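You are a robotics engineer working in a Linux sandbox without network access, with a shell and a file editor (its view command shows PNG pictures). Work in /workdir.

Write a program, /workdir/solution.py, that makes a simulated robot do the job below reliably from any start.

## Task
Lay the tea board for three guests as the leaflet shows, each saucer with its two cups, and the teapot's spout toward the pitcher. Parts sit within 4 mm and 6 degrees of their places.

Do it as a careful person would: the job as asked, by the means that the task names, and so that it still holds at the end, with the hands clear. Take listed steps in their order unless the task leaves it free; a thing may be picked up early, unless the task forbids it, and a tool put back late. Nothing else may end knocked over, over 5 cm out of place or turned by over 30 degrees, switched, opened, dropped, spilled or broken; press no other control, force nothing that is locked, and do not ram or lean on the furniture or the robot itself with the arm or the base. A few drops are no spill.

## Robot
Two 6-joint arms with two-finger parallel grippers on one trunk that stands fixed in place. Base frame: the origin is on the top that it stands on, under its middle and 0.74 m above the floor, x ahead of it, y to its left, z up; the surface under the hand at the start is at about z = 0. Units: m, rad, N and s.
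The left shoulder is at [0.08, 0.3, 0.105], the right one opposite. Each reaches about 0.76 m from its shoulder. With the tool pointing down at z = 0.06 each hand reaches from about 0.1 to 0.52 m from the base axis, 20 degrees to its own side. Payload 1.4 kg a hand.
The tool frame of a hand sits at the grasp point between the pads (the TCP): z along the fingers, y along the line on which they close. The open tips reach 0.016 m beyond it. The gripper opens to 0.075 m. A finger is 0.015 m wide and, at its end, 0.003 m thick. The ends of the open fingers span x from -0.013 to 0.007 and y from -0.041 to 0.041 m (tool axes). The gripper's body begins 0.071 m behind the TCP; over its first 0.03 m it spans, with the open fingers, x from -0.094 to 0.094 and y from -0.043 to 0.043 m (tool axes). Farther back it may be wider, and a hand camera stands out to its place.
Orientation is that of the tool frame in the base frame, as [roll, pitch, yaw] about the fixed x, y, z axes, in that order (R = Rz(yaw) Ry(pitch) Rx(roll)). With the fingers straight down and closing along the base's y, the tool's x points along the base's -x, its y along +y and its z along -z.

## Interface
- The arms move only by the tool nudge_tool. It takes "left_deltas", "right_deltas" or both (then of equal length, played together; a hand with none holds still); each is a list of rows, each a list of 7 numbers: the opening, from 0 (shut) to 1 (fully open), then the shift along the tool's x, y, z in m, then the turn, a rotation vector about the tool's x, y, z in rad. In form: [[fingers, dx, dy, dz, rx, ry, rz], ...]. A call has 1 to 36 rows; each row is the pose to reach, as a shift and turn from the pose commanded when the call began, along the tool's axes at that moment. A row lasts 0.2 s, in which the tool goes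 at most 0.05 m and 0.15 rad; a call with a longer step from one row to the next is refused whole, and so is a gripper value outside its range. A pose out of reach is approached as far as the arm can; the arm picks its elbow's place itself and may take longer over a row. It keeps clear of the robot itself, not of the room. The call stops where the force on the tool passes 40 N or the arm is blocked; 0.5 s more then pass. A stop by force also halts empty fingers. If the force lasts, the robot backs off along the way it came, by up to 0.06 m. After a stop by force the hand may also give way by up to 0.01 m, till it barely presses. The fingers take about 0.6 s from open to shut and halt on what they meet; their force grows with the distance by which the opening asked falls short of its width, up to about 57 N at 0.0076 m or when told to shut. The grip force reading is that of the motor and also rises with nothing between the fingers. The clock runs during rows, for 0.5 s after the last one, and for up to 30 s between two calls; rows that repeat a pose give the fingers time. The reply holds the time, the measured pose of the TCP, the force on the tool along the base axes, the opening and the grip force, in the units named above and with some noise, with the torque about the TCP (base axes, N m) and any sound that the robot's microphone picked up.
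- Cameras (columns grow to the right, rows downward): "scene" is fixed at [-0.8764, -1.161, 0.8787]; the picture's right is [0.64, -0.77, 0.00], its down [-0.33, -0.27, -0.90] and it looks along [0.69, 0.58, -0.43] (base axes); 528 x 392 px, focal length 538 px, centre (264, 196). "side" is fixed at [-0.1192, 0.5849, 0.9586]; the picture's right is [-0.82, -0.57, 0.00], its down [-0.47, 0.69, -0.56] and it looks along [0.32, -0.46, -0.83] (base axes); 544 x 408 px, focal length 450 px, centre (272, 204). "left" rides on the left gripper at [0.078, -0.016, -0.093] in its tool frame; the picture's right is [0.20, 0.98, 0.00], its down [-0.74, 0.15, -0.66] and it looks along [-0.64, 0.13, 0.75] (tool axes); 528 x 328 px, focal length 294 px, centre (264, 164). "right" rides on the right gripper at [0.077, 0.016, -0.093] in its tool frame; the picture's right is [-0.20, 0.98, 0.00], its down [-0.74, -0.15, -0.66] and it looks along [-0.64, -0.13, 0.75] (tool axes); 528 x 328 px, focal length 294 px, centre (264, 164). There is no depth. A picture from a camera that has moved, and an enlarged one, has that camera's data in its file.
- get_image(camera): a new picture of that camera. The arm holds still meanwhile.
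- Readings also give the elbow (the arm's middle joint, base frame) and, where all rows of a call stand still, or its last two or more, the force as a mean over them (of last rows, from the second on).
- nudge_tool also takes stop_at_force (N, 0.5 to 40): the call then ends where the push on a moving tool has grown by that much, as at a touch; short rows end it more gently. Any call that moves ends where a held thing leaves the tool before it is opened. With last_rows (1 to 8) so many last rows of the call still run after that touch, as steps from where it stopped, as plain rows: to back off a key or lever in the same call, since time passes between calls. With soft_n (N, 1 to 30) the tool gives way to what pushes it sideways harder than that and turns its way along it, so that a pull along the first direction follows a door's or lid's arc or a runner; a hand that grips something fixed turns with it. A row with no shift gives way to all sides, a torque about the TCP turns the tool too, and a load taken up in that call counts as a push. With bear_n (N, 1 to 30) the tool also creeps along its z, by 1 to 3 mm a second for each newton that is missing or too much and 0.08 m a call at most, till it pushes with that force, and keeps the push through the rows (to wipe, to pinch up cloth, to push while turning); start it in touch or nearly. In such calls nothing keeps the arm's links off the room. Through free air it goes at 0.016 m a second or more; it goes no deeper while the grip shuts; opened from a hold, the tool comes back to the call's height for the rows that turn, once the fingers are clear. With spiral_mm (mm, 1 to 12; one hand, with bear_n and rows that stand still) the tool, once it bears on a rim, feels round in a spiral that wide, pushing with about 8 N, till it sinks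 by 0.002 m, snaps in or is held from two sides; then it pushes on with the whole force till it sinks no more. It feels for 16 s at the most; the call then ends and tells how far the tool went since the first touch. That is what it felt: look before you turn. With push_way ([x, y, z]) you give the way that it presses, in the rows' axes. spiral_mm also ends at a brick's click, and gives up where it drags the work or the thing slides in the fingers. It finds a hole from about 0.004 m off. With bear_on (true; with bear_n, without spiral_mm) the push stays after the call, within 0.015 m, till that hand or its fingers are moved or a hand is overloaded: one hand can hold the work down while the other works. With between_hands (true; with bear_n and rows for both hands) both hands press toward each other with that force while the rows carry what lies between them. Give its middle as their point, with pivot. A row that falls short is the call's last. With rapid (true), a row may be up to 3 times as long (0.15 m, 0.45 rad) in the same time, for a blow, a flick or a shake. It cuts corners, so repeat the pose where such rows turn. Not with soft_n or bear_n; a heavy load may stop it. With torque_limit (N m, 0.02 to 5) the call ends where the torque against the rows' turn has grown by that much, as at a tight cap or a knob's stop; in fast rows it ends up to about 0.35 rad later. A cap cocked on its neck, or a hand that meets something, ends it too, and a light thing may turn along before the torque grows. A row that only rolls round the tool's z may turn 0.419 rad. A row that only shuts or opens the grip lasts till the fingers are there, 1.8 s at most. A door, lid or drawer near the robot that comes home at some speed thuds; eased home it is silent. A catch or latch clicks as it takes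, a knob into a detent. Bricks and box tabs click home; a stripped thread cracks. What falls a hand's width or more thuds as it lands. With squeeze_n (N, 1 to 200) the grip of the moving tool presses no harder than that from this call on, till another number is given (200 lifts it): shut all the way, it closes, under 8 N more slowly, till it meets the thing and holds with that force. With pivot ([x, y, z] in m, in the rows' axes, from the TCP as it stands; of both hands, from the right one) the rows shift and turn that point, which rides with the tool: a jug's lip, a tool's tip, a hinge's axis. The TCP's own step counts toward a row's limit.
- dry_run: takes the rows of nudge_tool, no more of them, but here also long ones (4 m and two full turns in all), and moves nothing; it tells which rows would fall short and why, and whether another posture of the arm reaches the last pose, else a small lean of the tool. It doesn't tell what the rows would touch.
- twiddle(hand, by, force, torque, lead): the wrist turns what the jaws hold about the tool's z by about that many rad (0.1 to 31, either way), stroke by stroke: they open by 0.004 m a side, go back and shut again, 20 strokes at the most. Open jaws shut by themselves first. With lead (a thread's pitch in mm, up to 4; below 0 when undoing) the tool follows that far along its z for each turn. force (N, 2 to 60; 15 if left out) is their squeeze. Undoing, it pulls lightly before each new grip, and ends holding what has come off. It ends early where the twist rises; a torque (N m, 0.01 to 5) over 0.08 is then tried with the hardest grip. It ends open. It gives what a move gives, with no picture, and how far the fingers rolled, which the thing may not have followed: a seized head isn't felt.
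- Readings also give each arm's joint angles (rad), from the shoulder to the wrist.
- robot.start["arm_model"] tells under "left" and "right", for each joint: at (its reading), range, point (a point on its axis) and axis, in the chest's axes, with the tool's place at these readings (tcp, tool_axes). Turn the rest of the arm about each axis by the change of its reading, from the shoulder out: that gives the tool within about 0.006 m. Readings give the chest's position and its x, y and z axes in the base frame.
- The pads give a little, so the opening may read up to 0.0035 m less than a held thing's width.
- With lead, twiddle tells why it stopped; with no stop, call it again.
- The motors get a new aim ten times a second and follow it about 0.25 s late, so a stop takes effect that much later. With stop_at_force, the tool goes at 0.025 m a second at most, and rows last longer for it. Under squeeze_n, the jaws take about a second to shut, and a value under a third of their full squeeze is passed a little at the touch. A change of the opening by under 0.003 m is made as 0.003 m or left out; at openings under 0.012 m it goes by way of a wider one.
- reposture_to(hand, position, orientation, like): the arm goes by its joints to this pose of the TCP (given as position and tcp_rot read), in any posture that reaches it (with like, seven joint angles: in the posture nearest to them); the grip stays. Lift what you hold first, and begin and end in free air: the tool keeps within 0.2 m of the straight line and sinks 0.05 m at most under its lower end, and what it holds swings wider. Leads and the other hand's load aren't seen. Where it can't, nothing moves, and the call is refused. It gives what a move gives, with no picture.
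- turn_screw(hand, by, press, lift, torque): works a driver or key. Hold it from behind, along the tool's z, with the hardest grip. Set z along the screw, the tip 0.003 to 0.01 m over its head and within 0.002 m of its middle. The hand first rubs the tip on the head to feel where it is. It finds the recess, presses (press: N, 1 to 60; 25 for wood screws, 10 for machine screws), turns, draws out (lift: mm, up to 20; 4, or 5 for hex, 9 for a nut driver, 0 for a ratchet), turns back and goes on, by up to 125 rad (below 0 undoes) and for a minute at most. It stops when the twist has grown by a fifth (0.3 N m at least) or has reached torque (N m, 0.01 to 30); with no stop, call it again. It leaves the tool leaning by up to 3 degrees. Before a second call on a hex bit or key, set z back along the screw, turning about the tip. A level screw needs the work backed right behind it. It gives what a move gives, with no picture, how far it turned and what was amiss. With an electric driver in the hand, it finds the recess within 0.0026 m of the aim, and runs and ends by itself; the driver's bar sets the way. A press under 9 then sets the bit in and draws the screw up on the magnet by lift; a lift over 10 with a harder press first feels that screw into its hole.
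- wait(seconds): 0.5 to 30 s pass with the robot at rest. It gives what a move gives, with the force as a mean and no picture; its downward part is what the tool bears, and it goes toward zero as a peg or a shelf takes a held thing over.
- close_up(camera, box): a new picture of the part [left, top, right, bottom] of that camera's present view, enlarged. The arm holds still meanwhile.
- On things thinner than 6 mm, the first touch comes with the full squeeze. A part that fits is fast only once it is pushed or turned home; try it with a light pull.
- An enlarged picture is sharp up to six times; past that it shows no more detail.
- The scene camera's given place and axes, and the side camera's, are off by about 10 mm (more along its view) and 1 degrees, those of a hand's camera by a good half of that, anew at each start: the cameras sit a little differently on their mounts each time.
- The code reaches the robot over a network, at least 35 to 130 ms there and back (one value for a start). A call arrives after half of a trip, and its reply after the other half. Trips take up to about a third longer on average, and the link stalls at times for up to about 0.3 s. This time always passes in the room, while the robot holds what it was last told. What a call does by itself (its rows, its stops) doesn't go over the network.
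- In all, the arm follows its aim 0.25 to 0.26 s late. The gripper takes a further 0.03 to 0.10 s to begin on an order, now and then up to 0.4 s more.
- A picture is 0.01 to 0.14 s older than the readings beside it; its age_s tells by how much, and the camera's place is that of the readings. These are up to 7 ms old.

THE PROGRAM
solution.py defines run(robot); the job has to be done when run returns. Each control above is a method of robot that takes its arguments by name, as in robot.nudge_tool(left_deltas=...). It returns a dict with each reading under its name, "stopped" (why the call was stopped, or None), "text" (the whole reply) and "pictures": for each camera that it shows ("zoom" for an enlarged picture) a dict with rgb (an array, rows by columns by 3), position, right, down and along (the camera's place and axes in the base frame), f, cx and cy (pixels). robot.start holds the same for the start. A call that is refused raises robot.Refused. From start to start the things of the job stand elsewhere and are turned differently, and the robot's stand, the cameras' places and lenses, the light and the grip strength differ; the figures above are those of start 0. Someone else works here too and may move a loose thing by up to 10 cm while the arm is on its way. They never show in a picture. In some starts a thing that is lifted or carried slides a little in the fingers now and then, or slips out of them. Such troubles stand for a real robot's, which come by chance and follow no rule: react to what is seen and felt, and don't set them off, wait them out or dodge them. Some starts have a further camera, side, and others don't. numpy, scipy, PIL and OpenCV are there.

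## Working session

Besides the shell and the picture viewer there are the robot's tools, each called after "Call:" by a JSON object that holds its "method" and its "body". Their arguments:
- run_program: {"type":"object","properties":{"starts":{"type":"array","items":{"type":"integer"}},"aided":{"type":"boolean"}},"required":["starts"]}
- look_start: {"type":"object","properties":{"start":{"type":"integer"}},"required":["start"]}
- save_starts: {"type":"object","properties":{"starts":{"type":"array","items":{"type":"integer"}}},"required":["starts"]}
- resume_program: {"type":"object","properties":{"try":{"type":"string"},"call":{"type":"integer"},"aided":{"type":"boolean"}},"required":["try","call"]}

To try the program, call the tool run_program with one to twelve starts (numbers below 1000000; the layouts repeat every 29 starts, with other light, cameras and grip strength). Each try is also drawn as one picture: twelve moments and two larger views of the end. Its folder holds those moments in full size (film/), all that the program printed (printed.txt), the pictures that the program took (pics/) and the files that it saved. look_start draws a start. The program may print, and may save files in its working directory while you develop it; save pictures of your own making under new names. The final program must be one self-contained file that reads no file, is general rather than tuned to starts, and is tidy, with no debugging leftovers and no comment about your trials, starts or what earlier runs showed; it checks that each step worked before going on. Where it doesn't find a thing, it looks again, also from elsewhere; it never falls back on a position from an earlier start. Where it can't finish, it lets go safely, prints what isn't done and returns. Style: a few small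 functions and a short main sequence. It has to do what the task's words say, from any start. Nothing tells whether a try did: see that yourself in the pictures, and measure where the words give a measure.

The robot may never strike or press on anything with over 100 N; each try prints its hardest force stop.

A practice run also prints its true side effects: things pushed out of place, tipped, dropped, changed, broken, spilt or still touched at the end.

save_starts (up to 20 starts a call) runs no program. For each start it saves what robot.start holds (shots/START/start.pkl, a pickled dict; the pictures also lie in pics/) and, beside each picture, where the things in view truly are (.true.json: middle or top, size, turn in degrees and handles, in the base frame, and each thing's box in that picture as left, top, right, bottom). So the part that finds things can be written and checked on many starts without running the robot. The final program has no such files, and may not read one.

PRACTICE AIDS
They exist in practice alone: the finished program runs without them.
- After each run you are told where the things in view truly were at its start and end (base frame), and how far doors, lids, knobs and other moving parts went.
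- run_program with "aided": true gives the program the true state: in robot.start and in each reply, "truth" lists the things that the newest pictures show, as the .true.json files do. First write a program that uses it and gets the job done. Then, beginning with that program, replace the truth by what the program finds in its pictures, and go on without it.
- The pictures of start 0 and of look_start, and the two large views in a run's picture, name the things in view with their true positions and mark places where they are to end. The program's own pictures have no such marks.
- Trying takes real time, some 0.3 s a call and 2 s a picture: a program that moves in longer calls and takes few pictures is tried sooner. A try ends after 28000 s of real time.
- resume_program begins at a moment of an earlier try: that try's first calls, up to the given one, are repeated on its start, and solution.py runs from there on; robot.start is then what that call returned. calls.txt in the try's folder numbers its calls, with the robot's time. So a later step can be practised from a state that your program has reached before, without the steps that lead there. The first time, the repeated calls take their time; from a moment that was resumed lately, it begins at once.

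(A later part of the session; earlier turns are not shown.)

Call:
{"method": "run_program", "body": {"starts": [120,121,122,123,124,125,126,127,128,129], "aided": true}}

```text
start 120: the program ran to its end; ended at 927 s after 690 calls; force stops 0; side effects: none; picture: runs/037_start120/film.png
truly, at the start (base frame, m): drip pan middle [0.175, -0.189, 0.015], turned -101.0 degrees; bamboo grate middle [0.343, -0.046, 0.009], turned 52.0 degrees; clay teapot middle [0.466, 0.0, 0.031], turned -86.0 degrees; teapot infuser middle [0.122, 0.039, 0.024], turned -11.0 degrees; clay lid middle [0.194, 0.211, 0.016], turned 142.0 degrees; sharing pitcher middle [0.608, 0.044, 0.033], turned 166.0 degrees; copper strainer middle [0.461, -0.178, 0.01], turned -13.0 degrees; tool block middle [0.326, -0.208, 0.025], turned -84.0 degrees; bamboo scoop middle [0.513, 0.41, 0.006], turned -4.0 degrees; pot brush middle [0.507, 0.197, 0.006], turned -175.0 degrees; green oblong saucer middle [0.329, 0.533, 0.008], turned -176.0 degrees; green tasting cup middle [0.441, 0.608, 0.015], turned -169.0 degrees; green aroma cup middle [0.549, 0.655, 0.025], turned -60.0 degrees; white oblong saucer middle [0.334, 0.715, 0.008], turned -165.0 degrees; white tasting cup middle [0.468, 0.54, 0.015], turned -95.0 degrees; white aroma cup middle [0.31, 0.799, 0.025], turned 44.0 degrees
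truly, at the end (base frame, m): drip pan middle [0.416, 0.326, 0.023], turned 90.0 degrees; bamboo grate middle [0.416, 0.325, 0.041], turned -90.0 degrees; clay teapot middle [0.416, 0.322, 0.076], turned -92.0 degrees; teapot infuser middle [0.416, 0.323, 0.092], turned -163.0 degrees; clay lid middle [0.417, 0.324, 0.125], turned 141.0 degrees; sharing pitcher middle [0.417, 0.183, 0.053], turned -90.0 degrees; copper strainer middle [0.417, 0.182, 0.089], turned 17.0 degrees; tool block middle [0.416, 0.44, 0.039], turned -91.0 degrees; bamboo scoop middle [0.434, 0.44, 0.093], turned -91.0 degrees; pot brush middle [0.398, 0.44, 0.089], turned -91.0 degrees; green oblong saucer middle [0.315, 0.414, 0.029], turned -90.0 degrees; green tasting cup middle [0.315, 0.392, 0.046], turned -80.0 degrees; green aroma cup middle [0.316, 0.441, 0.056], turned -61.0 degrees; white oblong saucer middle [0.315, 0.301, 0.029], turned -90.0 degrees; white tasting cup middle [0.315, 0.278, 0.046], turned 174.0 degrees; white aroma cup middle [0.317, 0.327, 0.056], turned -17.0 degrees
The tea board is laid.

start 121: the program ran to its end; ended at 1041 s after 718 calls; force stops 0; side effects: none; picture: runs/037_start121/film.png
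truly, at the start (base frame, m): drip pan middle [0.162, 0.045, 0.015], turned -80.0 degrees; bamboo grate middle [0.157, -0.123, 0.009], turned -39.0 degrees; clay teapot middle [0.469, -0.195, 0.031], turned -96.0 degrees; teapot infuser middle [0.439, -0.333, 0.024], turned 75.0 degrees; clay lid middle [0.299, -0.17, 0.016], turned 154.0 degrees; sharing pitcher middle [0.634, -0.162, 0.033], turned -20.0 degrees; copper strainer middle [0.321, -0.312, 0.01], turned 55.0 degrees; tool block middle [0.307, -0.414, 0.025], turned -136.0 degrees; bamboo scoop middle [0.507, 0.181, 0.006], turned -4.0 degrees; pot brush middle [0.503, -0.033, 0.006], turned -177.0 degrees; green oblong saucer middle [0.218, 0.263, 0.008], turned -95.0 degrees; green tasting cup middle [0.355, 0.486, 0.015], turned 83.0 degrees; green aroma cup middle [0.515, 0.297, 0.025], turned 98.0 degrees; white oblong saucer middle [0.653, 0.482, 0.008], turned 71.0 degrees; white tasting cup middle [0.155, 0.368, 0.015], turned -131.0 degrees; white aroma cup middle [0.433, 0.411, 0.025], turned -178.0 degrees
truly, at the end (base frame, m): drip pan middle [0.417, 0.126, 0.023], turned -90.0 degrees; bamboo grate middle [0.417, 0.126, 0.041], turned -91.0 degrees; clay teapot middle [0.416, 0.125, 0.076], turned -87.0 degrees; teapot infuser middle [0.417, 0.126, 0.092], turned 140.0 degrees; clay lid middle [0.417, 0.127, 0.125], turned -142.0 degrees; sharing pitcher middle [0.418, -0.018, 0.053], turned -89.0 degrees; copper strainer middle [0.419, -0.019, 0.089], turned 115.0 degrees; tool block middle [0.417, 0.241, 0.039], turned 89.0 degrees; bamboo scoop middle [0.435, 0.24, 0.093], turned -91.0 degrees; pot brush middle [0.399, 0.241, 0.089], turned -91.0 degrees; green oblong saucer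 middle [0.315, 0.214, 0.029], turned -90.0 degrees; green tasting cup middle [0.316, 0.193, 0.046], turned -38.0 degrees; green aroma cup middle [0.316, 0.242, 0.056], turned 97.0 degrees; white oblong saucer middle [0.316, 0.1, 0.029], turned -90.0 degrees; white tasting cup middle [0.316, 0.079, 0.046], turned -43.0 degrees; white aroma cup middle [0.316, 0.127, 0.056], turned 123.0 degrees
The tea board is laid.

start 122: the program ran to its end; ended at 1672 s after 805 calls; force stops 0; side effects: none; picture: runs/037_start122/film.png
truly, at the start (base frame, m): drip pan middle [0.19, -0.422, 0.015], turned 178.0 degrees; bamboo grate middle [0.374, -0.419, 0.009], turned -93.0 degrees; clay teapot middle [0.475, -0.405, 0.031], turned -81.0 degrees; teapot infuser middle [0.469, -0.552, 0.024], turned -176.0 degrees; clay lid middle [0.145, -0.152, 0.016], turned 101.0 degrees; sharing pitcher middle [0.746, -0.388, 0.033], turned 48.0 degrees; copper strainer middle [0.584, -0.391, 0.01], turned 134.0 degrees; tool block middle [0.253, -0.33, 0.025], turned 1.0 degrees; bamboo scoop middle [0.518, 0.0, 0.006], turned -12.0 degrees; pot brush middle [0.527, -0.193, 0.006], turned 166.0 degrees; green oblong saucer middle [0.411, 0.401, 0.008], turned 69.0 degrees; green tasting cup middle [0.367, 0.25, 0.015], turned -108.0 degrees; green aroma cup middle [0.245, 0.219, 0.025], turned 101.0 degrees; white oblong saucer middle [0.454, 0.163, 0.008], turned -79.0 degrees; white tasting cup middle [0.145, 0.232, 0.015], turned 58.0 degrees; white aroma cup middle [0.614, 0.257, 0.025], turned -116.0 degrees
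truly, at the end (base frame, m): drip pan middle [0.417, -0.074, 0.023], turned -90.0 degrees; bamboo grate middle [0.418, -0.074, 0.041], turned 90.0 degrees; clay teapot middle [0.418, -0.075, 0.076], turned -91.0 degrees; teapot infuser middle [0.418, -0.074, 0.092], turned -148.0 degrees; clay lid middle [0.418, -0.074, 0.125], turned 43.0 degrees; sharing pitcher middle [0.417, -0.217, 0.053], turned -90.0 degrees; copper strainer middle [0.417, -0.218, 0.089], turned 162.0 degrees; tool block middle [0.172, 0.138, 0.025], turned -37.0 degrees; bamboo scoop middle [0.2, 0.355, 0.006], turned -139.0 degrees; pot brush middle [0.476, 0.374, 0.006], turned 4.0 degrees; green oblong saucer middle [0.465, -0.37, 0.008], turned -98.0 degrees; green tasting cup middle [0.367, 0.25, 0.015], turned -108.0 degrees; green aroma cup middle [0.245, 0.219, 0.025], turned 101.0 degrees; white oblong saucer middle [0.315, -0.099, 0.029], turned -90.0 degrees; white tasting cup middle [0.145, 0.232, 0.015], turned 58.0 degrees; white aroma cup middle [0.614, 0.257, 0.025], turned -116.0 degrees
Stopped: gave up: no hand can take the blue saucer
Not in place: block, scoop, brush, green saucer, blue saucer, green aroma cup, white aroma cup, blue aroma cup, green tasting cup, white tasting cup, blue tasting cup

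start 123: the program ran to its end; ended at 1083 s after 750 calls; force stops 0; side effects: none; picture: runs/037_start123/film.png
truly, at the start (base frame, m): drip pan middle [0.17, -0.486, 0.015], turned -165.0 degrees; bamboo grate middle [0.335, -0.491, 0.009], turned 50.0 degrees; clay teapot middle [0.46, -0.506, 0.031], turned -87.0 degrees; teapot infuser middle [0.286, -0.698, 0.024], turned 30.0 degrees; clay lid middle [0.59, -0.589, 0.016], turned 107.0 degrees; sharing pitcher middle [0.545, -0.415, 0.033], turned -90.0 degrees; copper strainer middle [0.661, -0.469, 0.01], turned 163.0 degrees; tool block middle [0.382, -0.726, 0.025], turned -83.0 degrees; bamboo scoop middle [0.514, -0.042, 0.006], turned 6.0 degrees; pot brush middle [0.534, -0.28, 0.006], turned -159.0 degrees; green oblong saucer middle [0.33, 0.15, 0.008], turned -46.0 degrees; green tasting cup middle [0.457, 0.278, 0.015], turned 164.0 degrees; green aroma cup middle [0.344, 0.291, 0.025], turned 29.0 degrees; white oblong saucer middle [0.447, 0.11, 0.008], turned -114.0 degrees; white tasting cup middle [0.103, 0.007, 0.015], turned -67.0 degrees; white aroma cup middle [0.53, 0.25, 0.025], turned -87.0 degrees
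truly, at the end (base frame, m): drip pan middle [0.417, -0.175, 0.023], turned 90.0 degrees; bamboo grate middle [0.417, -0.175, 0.041], turned -90.0 degrees; clay teapot middle [0.418, -0.177, 0.076], turned -91.0 degrees; teapot infuser middle [0.418, -0.175, 0.092], turned 158.0 degrees; clay lid middle [0.418, -0.175, 0.125], turned 136.0 degrees; sharing pitcher middle [0.418, -0.318, 0.053], turned -89.0 degrees; copper strainer middle [0.417, -0.317, 0.089], turned 166.0 degrees; tool block middle [0.416, -0.06, 0.039], turned -91.0 degrees; bamboo scoop middle [0.434, -0.06, 0.093], turned -91.0 degrees; pot brush middle [0.398, -0.06, 0.089], turned -90.0 degrees; green oblong saucer middle [0.316, -0.087, 0.029], turned -89.0 degrees; green tasting cup middle [0.317, -0.109, 0.046], turned 73.0 degrees; green aroma cup middle [0.316, -0.061, 0.056], turned -58.0 degrees; white oblong saucer middle [0.316, -0.199, 0.029], turned -91.0 degrees; white tasting cup middle [0.314, -0.222, 0.046], turned -127.0 degrees; white aroma cup middle [0.317, -0.173, 0.056], turned -177.0 degrees
The tea board is laid.

start 124: the program ran to its end; ended at 1235 s after 818 calls; force stops 0; side effects: none; picture: runs/037_start124/film.png
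truly, at the start (base frame, m): drip pan middle [0.15, -0.054, 0.015], turned -119.0 degrees; bamboo grate middle [0.306, -0.413, 0.009], turned -95.0 degrees; clay teapot middle [0.456, -0.404, 0.031], turned -82.0 degrees; teapot infuser middle [0.466, -0.577, 0.024], turned -38.0 degrees; clay lid middle [0.28, -0.543, 0.016], turned -175.0 degrees; sharing pitcher middle [0.574, -0.46, 0.033], turned -176.0 degrees; copper strainer middle [0.556, -0.367, 0.01], turned 77.0 degrees; tool block middle [0.144, -0.47, 0.025], turned -168.0 degrees; bamboo scoop middle [0.478, 0.035, 0.006], turned -18.0 degrees; pot brush middle [0.48, -0.195, 0.006], turned -164.0 degrees; green oblong saucer middle [0.358, 0.208, 0.008], turned 148.0 degrees; green tasting cup middle [0.603, 0.167, 0.015], turned -22.0 degrees; green aroma cup middle [0.566, 0.314, 0.025], turned 89.0 degrees; white oblong saucer middle [0.046, 0.133, 0.008], turned -112.0 degrees; white tasting cup middle [0.343, 0.352, 0.015], turned 36.0 degrees; white aroma cup middle [0.203, 0.21, 0.025], turned -48.0 degrees
truly, at the end (base frame, m): drip pan middle [0.367, -0.075, 0.023], turned -90.0 degrees; bamboo grate middle [0.368, -0.074, 0.041], turned -90.0 degrees; clay teapot middle [0.369, -0.076, 0.076], turned -87.0 degrees; teapot infuser middle [0.368, -0.074, 0.092], turned 53.0 degrees; clay lid middle [0.368, -0.074, 0.125], turned -83.0 degrees; sharing pitcher middle [0.367, -0.218, 0.053], turned -88.0 degrees; copper strainer middle [0.367, -0.218, 0.089], turned 48.0 degrees; tool block middle [0.368, 0.041, 0.039], turned -91.0 degrees; bamboo scoop middle [0.386, 0.04, 0.093], turned -91.0 degrees; pot brush middle [0.349, 0.041, 0.089], turned -91.0 degrees; green oblong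 saucer middle [0.266, 0.013, 0.029], turned -90.0 degrees; green tasting cup middle [0.266, -0.009, 0.046], turned -53.0 degrees; green aroma cup middle [0.267, 0.039, 0.056], turned 32.0 degrees; white oblong saucer middle [0.265, -0.101, 0.029], turned -90.0 degrees; white tasting cup middle [0.266, -0.123, 0.046], turned -144.0 degrees; white aroma cup middle [0.266, -0.075, 0.056], turned 11.0 degrees
The tea board is laid.

start 125: the program ran to its end; ended at 887 s after 669 calls; force stops 0; side effects: none; picture: runs/037_start125/film.png
truly, at the start (base frame, m): drip pan middle [0.123, 0.144, 0.015], turned 54.0 degrees; bamboo grate middle [0.29, -0.072, 0.009], turned -100.0 degrees; clay teapot middle [0.463, -0.089, 0.031], turned -87.0 degrees; teapot infuser middle [0.377, -0.236, 0.024], turned 105.0 degrees; clay lid middle [0.448, -0.34, 0.016], turned -151.0 degrees; sharing pitcher middle [0.548, -0.016, 0.033], turned -90.0 degrees; copper strainer middle [0.695, -0.147, 0.01], turned 131.0 degrees; tool block middle [0.173, 0.001, 0.025], turned -123.0 degrees; bamboo scoop middle [0.552, 0.299, 0.006], turned 3.0 degrees; pot brush middle [0.541, 0.125, 0.006], turned -165.0 degrees; green oblong saucer middle [0.389, 0.543, 0.008], turned 92.0 degrees; green tasting cup middle [0.631, 0.461, 0.015], turned 19.0 degrees; green aroma cup middle [0.122, 0.633, 0.025], turned 176.0 degrees; white oblong saucer middle [0.518, 0.433, 0.008], turned 172.0 degrees; white tasting cup middle [0.232, 0.502, 0.015], turned -108.0 degrees; white aroma cup middle [0.511, 0.651, 0.025], turned -127.0 degrees
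truly, at the end (base frame, m): drip pan middle [0.417, 0.226, 0.023], turned 89.0 degrees; bamboo grate middle [0.417, 0.225, 0.041], turned -91.0 degrees; clay teapot middle [0.417, 0.222, 0.076], turned -91.0 degrees; teapot infuser middle [0.418, 0.224, 0.092], turned 156.0 degrees; clay lid middle [0.418, 0.224, 0.125], turned -71.0 degrees; sharing pitcher middle [0.416, 0.083, 0.053], turned -90.0 degrees; copper strainer middle [0.416, 0.082, 0.089], turned -169.0 degrees; tool block middle [0.418, 0.34, 0.039], turned -92.0 degrees; bamboo scoop middle [0.435, 0.34, 0.093], turned -92.0 degrees; pot brush middle [0.4, 0.341, 0.089], turned -92.0 degrees; green oblong saucer middle [0.315, 0.314, 0.029], turned -89.0 degrees; green tasting cup middle [0.316, 0.293, 0.046], turned 108.0 degrees; green aroma cup middle [0.316, 0.342, 0.056], turned 86.0 degrees; white oblong saucer middle [0.315, 0.201, 0.029], turned -90.0 degrees; white tasting cup middle [0.315, 0.18, 0.046], turned 131.0 degrees; white aroma cup middle [0.317, 0.228, 0.056], turned 173.0 degrees
The tea board is laid.

start 126: the program ran to its end; ended at 1098 s after 842 calls; force stops 0; side effects: none; picture: runs/037_start126/film.png
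truly, at the start (base frame, m): drip pan middle [0.158, 0.001, 0.015], turned 98.0 degrees; bamboo grate middle [0.341, 0.01, 0.009], turned -125.0 degrees; clay teapot middle [0.168, 0.184, 0.031], turned -80.0 degrees; teapot infuser middle [0.458, -0.144, 0.024], turned -20.0 degrees; clay lid middle [0.199, -0.116, 0.016], turned 151.0 degrees; sharing pitcher middle [0.496, 0.072, 0.033], turned 1.0 degrees; copper strainer middle [0.554, -0.051, 0.01], turned -28.0 degrees; tool block middle [0.312, -0.118, 0.025], turned 136.0 degrees; bamboo scoop middle [0.528, 0.406, 0.006], turned -2.0 degrees; pot brush middle [0.54, 0.206, 0.006], turned -165.0 degrees; green oblong saucer middle [0.596, 0.678, 0.008], turned 72.0 degrees; green tasting cup middle [0.37, 0.564, 0.015], turned 6.0 degrees; green aroma cup middle [0.463, 0.763, 0.025], turned -7.0 degrees; white oblong saucer middle [0.142, 0.403, 0.008], turned -101.0 degrees; white tasting cup middle [0.188, 0.547, 0.015], turned 165.0 degrees; white aroma cup middle [0.235, 0.477, 0.025], turned -172.0 degrees
truly, at the end (base frame, m): drip pan middle [0.417, 0.324, 0.023], turned -89.0 degrees; bamboo grate middle [0.417, 0.325, 0.041], turned 90.0 degrees; clay teapot middle [0.418, 0.323, 0.076], turned -89.0 degrees; teapot infuser middle [0.419, 0.325, 0.092], turned 40.0 degrees; clay lid middle [0.418, 0.325, 0.125], turned -120.0 degrees; sharing pitcher middle [0.417, 0.183, 0.053], turned -91.0 degrees; copper strainer middle [0.417, 0.182, 0.089], turned -29.0 degrees; tool block middle [0.418, 0.44, 0.039], turned -91.0 degrees; bamboo scoop middle [0.436, 0.44, 0.093], turned -90.0 degrees; pot brush middle [0.4, 0.44, 0.089], turned -91.0 degrees; green oblong saucer middle [0.314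, 0.414, 0.029], turned -90.0 degrees; green tasting cup middle [0.315, 0.392, 0.046], turned 95.0 degrees; green aroma cup middle [0.315, 0.44, 0.056], turned -68.0 degrees; white oblong saucer middle [0.316, 0.3, 0.029], turned -90.0 degrees; white tasting cup middle [0.317, 0.279, 0.046], turned 73.0 degrees; white aroma cup middle [0.317, 0.328, 0.056], turned -173.0 degrees
The tea board is laid.

start 127: the program ran to its end; ended at 1096 s after 738 calls; force stops 0; side effects: none; picture: runs/037_start127/film.png
truly, at the start (base frame, m): drip pan middle [0.165, -0.429, 0.015], turned 68.0 degrees; bamboo grate middle [0.163, -0.251, 0.009], turned 91.0 degrees; clay teapot middle [0.462, -0.724, 0.031], turned -75.0 degrees; teapot infuser middle [0.248, -0.602, 0.024], turned -72.0 degrees; clay lid middle [0.524, -0.433, 0.016], turned -79.0 degrees; sharing pitcher middle [0.72, -0.533, 0.033], turned 104.0 degrees; copper strainer middle [0.607, -0.561, 0.01], turned -23.0 degrees; tool block middle [0.364, -0.514, 0.025], turned -128.0 degrees; bamboo scoop middle [0.549, -0.127, 0.006], turned 15.0 degrees; pot brush middle [0.501, -0.304, 0.006], turned -180.0 degrees; green oblong saucer middle [0.195, 0.022, 0.008], turned -147.0 degrees; green tasting cup middle [0.445, 0.034, 0.015], turned -83.0 degrees; green aroma cup middle [0.354, 0.221, 0.025], turned 117.0 degrees; white oblong saucer middle [0.624, 0.09, 0.008], turned -55.0 degrees; white tasting cup middle [0.124, 0.158, 0.015], turned 159.0 degrees; white aroma cup middle [0.528, 0.287, 0.025], turned 11.0 degrees
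truly, at the end (base frame, m): drip pan middle [0.417, -0.175, 0.023], turned 90.0 degrees; bamboo grate middle [0.416, -0.174, 0.041], turned -90.0 degrees; clay teapot middle [0.417, -0.177, 0.076], turned -89.0 degrees; teapot infuser middle [0.418, -0.175, 0.092], turned 48.0 degrees; clay lid middle [0.418, -0.174, 0.125], turned -49.0 degrees; sharing pitcher middle [0.417, -0.318, 0.053], turned -90.0 degrees; copper strainer middle [0.417, -0.318, 0.089], turned 7.0 degrees; tool block middle [0.417, -0.059, 0.039], turned -90.0 degrees; bamboo scoop middle [0.435, -0.06, 0.093], turned -90.0 degrees; pot brush middle [0.399, -0.059, 0.089], turned -91.0 degrees; green oblong saucer middle [0.316, -0.087, 0.029], turned -90.0 degrees; green tasting cup middle [0.316, -0.11, 0.046], turned -140.0 degrees; green aroma cup middle [0.316, -0.06, 0.056], turned 87.0 degrees; white oblong saucer middle [0.316, -0.201, 0.029], turned -90.0 degrees; white tasting cup middle [0.316, -0.224, 0.046], turned 112.0 degrees; white aroma cup middle [0.317, -0.175, 0.056], turned -80.0 degrees
The tea board is laid.

start 128: the program ran to its end; ended at 1127 s after 719 calls; force stops 0; side effects: none; picture: runs/037_start128/film.png
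truly, at the start (base frame, m): drip pan middle [0.222, -0.523, 0.015], turned -88.0 degrees; bamboo grate middle [0.0, -0.473, 0.009], turned 70.0 degrees; clay teapot middle [0.584, -0.608, 0.031], turned -84.0 degrees; teapot infuser middle [0.404, -0.661, 0.024], turned 38.0 degrees; clay lid middle [0.465, -0.566, 0.016], turned -54.0 degrees; sharing pitcher middle [0.471, -0.466, 0.033], turned -3.0 degrees; copper strainer middle [0.352, -0.563, 0.01], turned 113.0 degrees; tool block middle [0.109, -0.745, 0.025], turned 108.0 degrees; bamboo scoop middle [0.464, -0.19, 0.006], turned -6.0 degrees; pot brush middle [0.508, -0.302, 0.006], turned -177.0 degrees; green oblong saucer middle [0.396, 0.021, 0.008], turned 14.0 degrees; green tasting cup middle [0.548, -0.007, 0.015], turned -119.0 degrees; green aroma cup middle [0.152, 0.032, 0.025], turned 85.0 degrees; white oblong saucer middle [0.371, 0.16, 0.008], turned 162.0 degrees; white tasting cup middle [0.06, 0.083, 0.015], turned -173.0 degrees; white aroma cup middle [0.276, 0.031, 0.025], turned -154.0 degrees
truly, at the end (base frame, m): drip pan middle [0.368, -0.225, 0.023], turned -90.0 degrees; bamboo grate middle [0.369, -0.225, 0.041], turned -90.0 degrees; clay teapot middle [0.368, -0.227, 0.076], turned -91.0 degrees; teapot infuser middle [0.368, -0.225, 0.092], turned 125.0 degrees; clay lid middle [0.367, -0.224, 0.125], turned -26.0 degrees; sharing pitcher middle [0.367, -0.368, 0.053], turned -89.0 degrees; copper strainer middle [0.368, -0.368, 0.089], turned 158.0 degrees; tool block middle [0.367, -0.11, 0.039], turned -89.0 degrees; bamboo scoop middle [0.386, -0.109, 0.093], turned -89.0 degrees; pot brush middle [0.349, -0.11, 0.089], turned -90.0 degrees; green oblong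 saucer middle [0.266, -0.137, 0.029], turned -90.0 degrees; green tasting cup middle [0.267, -0.159, 0.046], turned -28.0 degrees; green aroma cup middle [0.264, -0.111, 0.056], turned 92.0 degrees; white oblong saucer middle [0.266, -0.249, 0.029], turned -90.0 degrees; white tasting cup middle [0.266, -0.271, 0.046], turned 97.0 degrees; white aroma cup middle [0.267, -0.222, 0.056], turned -155.0 degrees
The tea board is laid.

start 129: the program ran to its end; ended at 921 s after 629 calls; force stops 0; side effects: none; picture: runs/037_start129/film.png
truly, at the start (base frame, m): drip pan middle [0.193, -0.031, 0.015], turned -134.0 degrees; bamboo grate middle [0.325, -0.076, 0.009], turned -75.0 degrees; clay teapot middle [0.465, -0.082, 0.031], turned -88.0 degrees; teapot infuser middle [0.124, -0.174, 0.024], turned 74.0 degrees; clay lid middle [0.346, -0.269, 0.016], turned 165.0 degrees; sharing pitcher middle [0.551, -0.025, 0.033], turned -95.0 degrees; copper strainer middle [0.56, -0.208, 0.01], turned -31.0 degrees; tool block middle [0.465, -0.244, 0.025], turned 148.0 degrees; bamboo scoop middle [0.529, 0.297, 0.006], turned 23.0 degrees; pot brush middle [0.552, 0.131, 0.006], turned -169.0 degrees; green oblong saucer middle [0.361, 0.471, 0.008], turned 89.0 degrees; green tasting cup middle [0.173, 0.271, 0.015], turned -146.0 degrees; green aroma cup middle [0.579, 0.603, 0.025], turned 127.0 degrees; white oblong saucer middle [0.513, 0.459, 0.008], turned -78.0 degrees; white tasting cup middle [0.295, 0.574, 0.015], turned -99.0 degrees; white aroma cup middle [0.652, 0.477, 0.025], turned 47.0 degrees
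truly, at the end (base frame, m): drip pan middle [0.416, 0.224, 0.023], turned -90.0 degrees; bamboo grate middle [0.417, 0.224, 0.041], turned -90.0 degrees; clay teapot middle [0.416, 0.222, 0.076], turned -90.0 degrees; teapot infuser middle [0.417, 0.224, 0.092], turned -165.0 degrees; clay lid middle [0.418, 0.224, 0.125], turned -165.0 degrees; sharing pitcher middle [0.418, 0.081, 0.053], turned -93.0 degrees; copper strainer middle [0.418, 0.08, 0.089], turned -3.0 degrees; tool block middle [0.418, 0.34, 0.039], turned 89.0 degrees; bamboo scoop middle [0.436, 0.339, 0.093], turned -91.0 degrees; pot brush middle [0.399, 0.34, 0.089], turned -89.0 degrees; green oblong saucer middle [0.314, 0.312, 0.029], turned -90.0 degrees; green tasting cup middle [0.315, 0.29, 0.046], turned 125.0 degrees; green aroma cup middle [0.316, 0.339, 0.056], turned 131.0 degrees; white oblong saucer middle [0.315, 0.2, 0.029], turned -90.0 degrees; white tasting cup middle [0.315, 0.177, 0.046], turned 170.0 degrees; white aroma cup middle [0.316, 0.226, 0.056], turned 80.0 degrees
The tea board is laid.
```

```bash
cd /workdir/dev; grep -c "TROUBLE" ../runs/037_*/log.txt; grep -v "see \|circle\|grasp\|lower\|STOP " ../runs/037_start122/log.txt | cut -c1-190 | sed -n '20,200p'
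```

```text
../runs/037_start120/log.txt:2
../runs/037_start121/log.txt:2
../runs/037_start122/log.txt:25
../runs/037_start123/log.txt:2
../runs/037_start124/log.txt:1
../runs/037_start125/log.txt:1
../runs/037_start126/log.txt:1
../runs/037_start127/log.txt:5
../runs/037_start128/log.txt:4
../runs/037_start129/log.txt:1
[218 266s] PLACED infuser [ 0.1  0.1  0.   0.1 -0.   0. ] stray [0.8 1.5]
[218 266s] PLAN lid 1.0 right tilt -20 -20 at [ 140.4 -149.9   -0. ] 
[243 292s] down [-0.1 -0.9 -0.2 -0.4  0.   0.4] F [ 1.1 -0.1  3.2] gap 13.9 stray [0.8 0.5]
[248 295s] PLACED lid [ 0.6 -0.  -0.2  0.   0.   0.4] stray [0.8 0.8]
[248 295s] PLAN pitcher 2.6 right tilt 55 55 at [ 741.7 -391.7   -0. ] ('spot', array([ 463. , -373.1]))
[263 318s] ASIDE pitcher
[263 318s] PLAN pitcher 0.9 right tilt 5 5 at [ 464.6 -371.1    0. ] 
[293 358s] down [ 0.2  0.8 -0.1 -0.  -0.1 -0.4] F [ 2.3  0.  -0.3] gap 56.6 stray [0.2 0.8]
[298 361s] PLACED pitcher [ 0.6 -0.1 -0.4  0.   0.  -0.1] stray [0.1 0.6]
[298 361s] PLAN strainer 0.8 right tilt 20 20 at [ 580.9 -395.6   -0.1] 
[324 391s] down [-0.4 -0.8  0.1 -0.   0.4 -0.4] F [2.3 1.5 3.8] gap 57.1 stray [-0.1 -0.1]
[329 394s] PLACED strainer [-0.7  0.4  0.1 -0.1  0.1 -0.3] stray [-0.1 -0. ]
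[329 394s] PLAN block 0.9 right tilt 20 20 at [ 249.8 -332.2    0.2] 
[356 431s] down [-0.2 -0.6 -0.1  0.   0.4 -0.4] F [4.2 3.7 2.5] gap 28.7 stray [-0.2 -0.6]
[361 434s] PLACED block [-0.3 -0.3 -0.3  0.  -0.1 -0.4] stray [-0.3 -0.3]
[361 434s] PLAN scoop 3.8 right tilt 10 10 at [500.8 -70.2   5.5] ('spot', array([ 454.2, -441.6]))
[377 464s] ASIDE scoop
[377 464s] PLAN scoop 2.0 right tilt -30 60 at [ 455.4 -441.7    6. ] 
[404 501s] blocked [-0.6 -0.2 -3.7  0.  -0.2 -0.2] F [1.7 2.1 0.9] gap 11.5 stray [-1.  -0.7]
[417 511s] down [-0.4  0.6 -0.5 -0.3  0.1 -0. ] F [ 0.3 -2.7  0.2] gap 11.5 stray [-0.7  0.4]
[422 515s] PLACED scoop [ 0.  -0.3 -0.1 -0.   0.1 -1.5] stray [-0.5 -0. ]
[422 515s] PLAN brush 2.7 right tilt -25 65 at [ 540.6 -132.9    5.5] 
[450 556s] down [-0.4  0.4 -0.8  0.2  0.4  0.1] F [-0.6 -0.7  1.9] gap 11.3 stray [-0.5  0.5]
[455 559s] PLACED brush [-0.3  0.4  0.3  0.  -0.1 -0.9] stray [-0.7  0.6]
[455 559s] PLAN green saucer 1.3 left tilt 15 15 at [410.  401.1  -0. ] 
[482 600s] down [ 0.5 -1.   0.6 -0.4  0.3 -0.1] F [0.4 0.  1.5] gap 49.6 stray [ 0.5 -0.9]
[487 603s] PLACED green saucer [ 0.6  0.4  0.4 -0.  -0.  -0. ] stray [ 0.4 -0.6]
[487 603s] PLAN white saucer 1.6 left tilt 20 20 at [452.3 161.4   0. ] 
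[515 637s] down [ 0.3  0.3  0.9 -0.5 -0.3 -0.4] F [-0.2  1.2  0.3] gap 49.3 stray [0.3 0.4]
[520 640s] PLACED white saucer [-0.4  0.4  0.4  0.   0.  -0.4] stray [0.4 0.4]
[520 640s] PLAN blue saucer 1.1 right tilt 15 15 at [302.  129.8   0.3] 
[524 661s] TROUBLE the blue saucer has to be taken in another way
[524 661s] PLAN blue saucer 1.8 right tilt 35 35 at [302.1 129.7   0.3] 
[526 664s] find blue saucer 0.80 False False [352.6 149.1  -0.3]
[526 664s] TROUBLE the blue saucer is not where it was
[526 664s] PLAN blue saucer 1.9 right tilt 25 25 at [352.1 149.   -0. ] 
[537 680s] TROUBLE it slipped out of the fingers
[539 683s] SEARCH blue saucer
[547 712s] find blue saucer 0.52 False False [304.8 100.5   4.5]
[547 712s] find blue saucer 0.48 True True [304.4 101.8   1.8]
[547 712s] FOUND blue saucer [305.7 101.   19.9] 36 fallen truth None
[547 712s] RIGHT blue saucer 36 [305.7 101.   19.9] none
[547 712s] PLAN green saucer 2.0 right tilt 10 10 at [313.4  10.3  21.6] ('spot', array([ 463. , -373.1]))
[562 758s] ASIDE green saucer
[562 758s] RIGHT blue saucer 36 [305.9 101.2  20.3] none
[562 758s] PLAN scoop 4.0 left tilt 70 -20 at [432.8  38.1  23.3] ('spot', array([154.1, 405.4]))
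[578 791s] ASIDE scoop
[578 791s] RIGHT blue saucer 36 [305.8 101.   20.2] none
[578 791s] PLAN brush 2.9 left tilt -55 35 at [396.3  38.   24.2] ('spot', array([538.8, 378.8]))
[594 819s] ASIDE brush
[594 819s] RIGHT blue saucer 36 [306.  100.3  20.5] none
[594 819s] PLAN block 1.9 left tilt 20 20 at [414.8  37.4  13.5] ('spot', array([362.7, 183.6]))
[609 839s] ASIDE block
[609 839s] RIGHT blue saucer 36 [306.  100.2  20.5] none
[609 839s] PLAN block 2.5 left tilt 10 10 at [361.8 182.8  -0. ] ('spot', array([362.7, 183.6]))
[624 854s] ASIDE block
[624 854s] RIGHT blue saucer 36 [305.9 100.   20.6] none
[624 854s] PLAN block 3.3 left tilt 35 35 at [362.  183.3  -0. ] ('spot', array([388. , 171.7]))
[640 872s] ASIDE block
[640 872s] RIGHT blue saucer 36 [305.8 100.2  20.6] none
[640 872s] PLAN block 3.0 left tilt -5 -5 at [387.9 170.3  -0.1] ('spot', array([169.7, 136.5]))
[657 901s] ASIDE block
[657 901s] RIGHT blue saucer 36 [305.8  99.9  20.6] none
[657 901s] RIGHT blue saucer 36 [305.8  99.9  20.6] none
[657 901s] TROUBLE no hand can take the blue saucer
[657 901s] SEARCH blue saucer
[664 921s] find blue saucer 0.39 False False [305.6 100.    5. ]
[664 921s] find blue saucer 0.39 True True [308.5 100.5  -3. ]
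[664 921s] FOUND blue saucer [305.6 100.6  21.6] 36 fallen truth None
[664 921s] RIGHT blue saucer 36 [305.6 100.6  21.6] none
[664 921s] RIGHT blue saucer 36 [305.6 100.6  21.6] none
[664 921s] TROUBLE no hand can take the blue saucer
[664 921s] SEARCH blue saucer
[671 955s] find blue saucer 0.44 False False [304.6 100.    6.4]
[671 955s] find blue saucer 0.44 True True [311.8 100.3   0.4]
[671 955s] FOUND blue saucer [305.3 100.   21.2] 36 fallen truth None
[671 955s] RIGHT blue saucer 36 [305.3 100.   21.2] none
[671 955s] RIGHT blue saucer 36 [305.3 100.   21.2] none
[671 955s] TROUBLE no hand can take the blue saucer
[671 955s] SEARCH blue saucer
[678 991s] find blue saucer 0.41 False False [305.6 101.4   6.4]
[678 991s] find blue saucer 0.41 True True [323.7 102.   -1.9]
[678 991s] FOUND blue saucer [305.9 100.6  20.7] 36 fallen truth None
[678 991s] RIGHT blue saucer 36 [305.9 100.6  20.7] none
[678 991s] RIGHT blue saucer 36 [305.9 100.6  20.7] none
[678 991s] TROUBLE no hand can take the blue saucer
[678 991s] SEARCH blue saucer
[685 1026s] find blue saucer 0.44 False False [318.2 100.7   0. ]
[685 1026s] find blue saucer 0.42 True True [305.6 101.7   6.6]
[685 1026s] FOUND blue saucer [306.  100.6  20.7] 36 fallen truth None
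[685 1026s] RIGHT blue saucer 36 [306.  100.6  20.7] none
[685 1026s] RIGHT blue saucer 36 [306.  100.6  20.7] none
[685 1026s] TROUBLE no hand can take the blue saucer
[685 1026s] SEARCH blue saucer
[692 1063s] find blue saucer 0.41 False False [305.3 101.9   6.5]
[692 1063s] find blue saucer 0.37 True True [324.8 101.3  -1.9]
[692 1063s] FOUND blue saucer [305.9 100.4  21. ] 36 fallen truth None
[692 1063s] RIGHT blue saucer 36 [305.9 100.4  21. ] none
[692 1063s] RIGHT blue saucer 36 [305.9 100.4  21. ] none
[692 1063s] TROUBLE no hand can take the blue saucer
[692 1063s] SEARCH blue saucer
[699 1098s] find blue saucer 0.44 False False [305.2 101.4   5.8]
[699 1098s] find blue saucer 0.36 True True [324.1 101.7  -0.3]
[699 1098s] FOUND blue saucer [305.8 100.4  20.8] 36 fallen truth None
[699 1098s] RIGHT blue saucer 36 [305.8 100.4  20.8] none
[699 1098s] RIGHT blue saucer 36 [305.8 100.4  20.8] none
[699 1098s] TROUBLE no hand can take the blue saucer
[699 1098s] SEARCH blue saucer
[706 1133s] find blue saucer 0.44 False False [305.4 101.3   6.9]
[706 1133s] find blue saucer 0.38 True True [322.6 101.1  -1.1]
[706 1133s] FOUND blue saucer [305.7 100.4  20.9] 36 fallen truth None
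[706 1133s] RIGHT blue saucer 36 [305.7 100.4  20.9] none
[706 1133s] RIGHT blue saucer 36 [305.7 100.4  20.9] none
[706 1133s] TROUBLE no hand can take the blue saucer
[706 1133s] SEARCH blue saucer
[713 1168s] find blue saucer 0.46 False False [318.7 101.4  -0.6]
[713 1168s] find blue saucer 0.42 True True [304.5 100.2   4.8]
[713 1168s] FOUND blue saucer [305.9 100.7  21.5] 36 fallen truth None
[713 1168s] RIGHT blue saucer 36 [305.9 100.7  21.5] none
[713 1168s] RIGHT blue saucer 36 [305.9 100.7  21.5] none
[713 1168s] TROUBLE no hand can take the blue saucer
[713 1168s] SEARCH blue saucer
[720 1205s] find blue saucer 0.41 False False [305.3 100.5   5. ]
[720 1205s] find blue saucer 0.38 True True [324.6 101.2  -2.9]
[720 1205s] FOUND blue saucer [305.6 100.5  21.3] 36 fallen truth None
[720 1205s] RIGHT blue saucer 36 [305.6 100.5  21.3] none
[720 1205s] RIGHT blue saucer 36 [305.6 100.5  21.3] none
[720 1205s] TROUBLE no hand can take the blue saucer
[720 1205s] SEARCH blue saucer
[727 1243s] find blue saucer 0.43 False False [305.2 101.1   4.9]
[727 1243s] find blue saucer 0.38 True True [323.  101.6  -1.3]
[727 1243s] FOUND blue saucer [306.  100.8  21.1] 35 fallen truth None
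[727 1243s] RIGHT blue saucer 35 [306.  100.8  21.1] none
[727 1243s] RIGHT blue saucer 35 [306.  100.8  21.1] none
[727 1243s] TROUBLE no hand can take the blue saucer
[727 1243s] SEARCH blue saucer
[734 1280s] find blue saucer 0.43 False False [305.5 101.6   6.6]
[734 1280s] find blue saucer 0.35 True True [324.1 102.   -2.1]
[734 1280s] FOUND blue saucer [306.  100.8  21.1] 36 fallen truth None
[734 1280s] RIGHT blue saucer 36 [306.  100.8  21.1] none
[734 1280s] RIGHT blue saucer 36 [306.  100.8  21.1] none
[734 1280s] TROUBLE no hand can take the blue saucer
[734 1280s] SEARCH blue saucer
[741 1316s] find blue saucer 0.44 False False [304.9 101.2   6. ]
[741 1316s] find blue saucer 0.36 True True [321.6 101.3  -0.9]
[741 1316s] FOUND blue saucer [306.  100.7  21.2] 36 fallen truth None
[741 1316s] RIGHT blue saucer 36 [306.  100.7  21.2] none
[741 1316s] RIGHT blue saucer 36 [306.  100.7  21.2] none
[741 1316s] TROUBLE no hand can take the blue saucer
[741 1316s] SEARCH blue saucer
[748 1351s] find blue saucer 0.42 False False [312.  100.1   1.2]
[748 1351s] find blue saucer 0.40 True True [306.7 101.2   4.5]
[748 1351s] FOUND blue saucer [305.9 100.7  21.1] 36 fallen truth None
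[748 1351s] RIGHT blue saucer 36 [305.9 100.7  21.1] none
[748 1351s] RIGHT blue saucer 36 [305.9 100.7  21.1] none
[748 1351s] TROUBLE no hand can take the blue saucer
[748 1351s] SEARCH blue saucer
[755 1385s] find blue saucer 0.44 False False [305.3 101.3   5.9]
[755 1385s] find blue saucer 0.35 True True [325.8 101.5  -1.5]
[755 1385s] FOUND blue saucer [306.  100.6  21.5] 36 fallen truth None
[755 1385s] RIGHT blue saucer 36 [306.  100.6  21.5] none
[755 1385s] RIGHT blue saucer 36 [306.  100.6  21.5] none
[755 1385s] TROUBLE no hand can take the blue saucer
[755 1385s] SEARCH blue saucer
[762 1420s] find blue saucer 0.40 False False [305.2 100.8   5.5]
[762 1420s] find blue saucer 0.39 True True [323.  101.9   0.3]
[762 1420s] FOUND blue saucer [305.9 100.7  21. ] 36 fallen truth None
[762 1420s] RIGHT blue saucer 36 [305.9 100.7  21. ] none
[762 1420s] RIGHT blue saucer 36 [305.9 100.7  21. ] none
[762 1420s] TROUBLE no hand can take the blue saucer
[762 1420s] SEARCH blue saucer
[769 1457s] find blue saucer 0.42 False False [306.  101.7   2.7]
[769 1457s] find blue saucer 0.40 True True [324.5 102.5  -0.5]
[769 1457s] FOUND blue saucer [306.1 101.2  21.3] 35 fallen truth None
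[769 1457s] RIGHT blue saucer 35 [306.1 101.2  21.3] none
[769 1457s] RIGHT blue saucer 35 [306.1 101.2  21.3] none
[769 1457s] TROUBLE no hand can take the blue saucer
[769 1457s] SEARCH blue saucer
[776 1495s] find blue saucer 0.42 False False [305.  100.9   5.4]
[776 1495s] find blue saucer 0.40 True True [323.  101.6  -1.6]
[776 1495s] FOUND blue saucer [305.9 100.8  21.3] 36 fallen truth None
```

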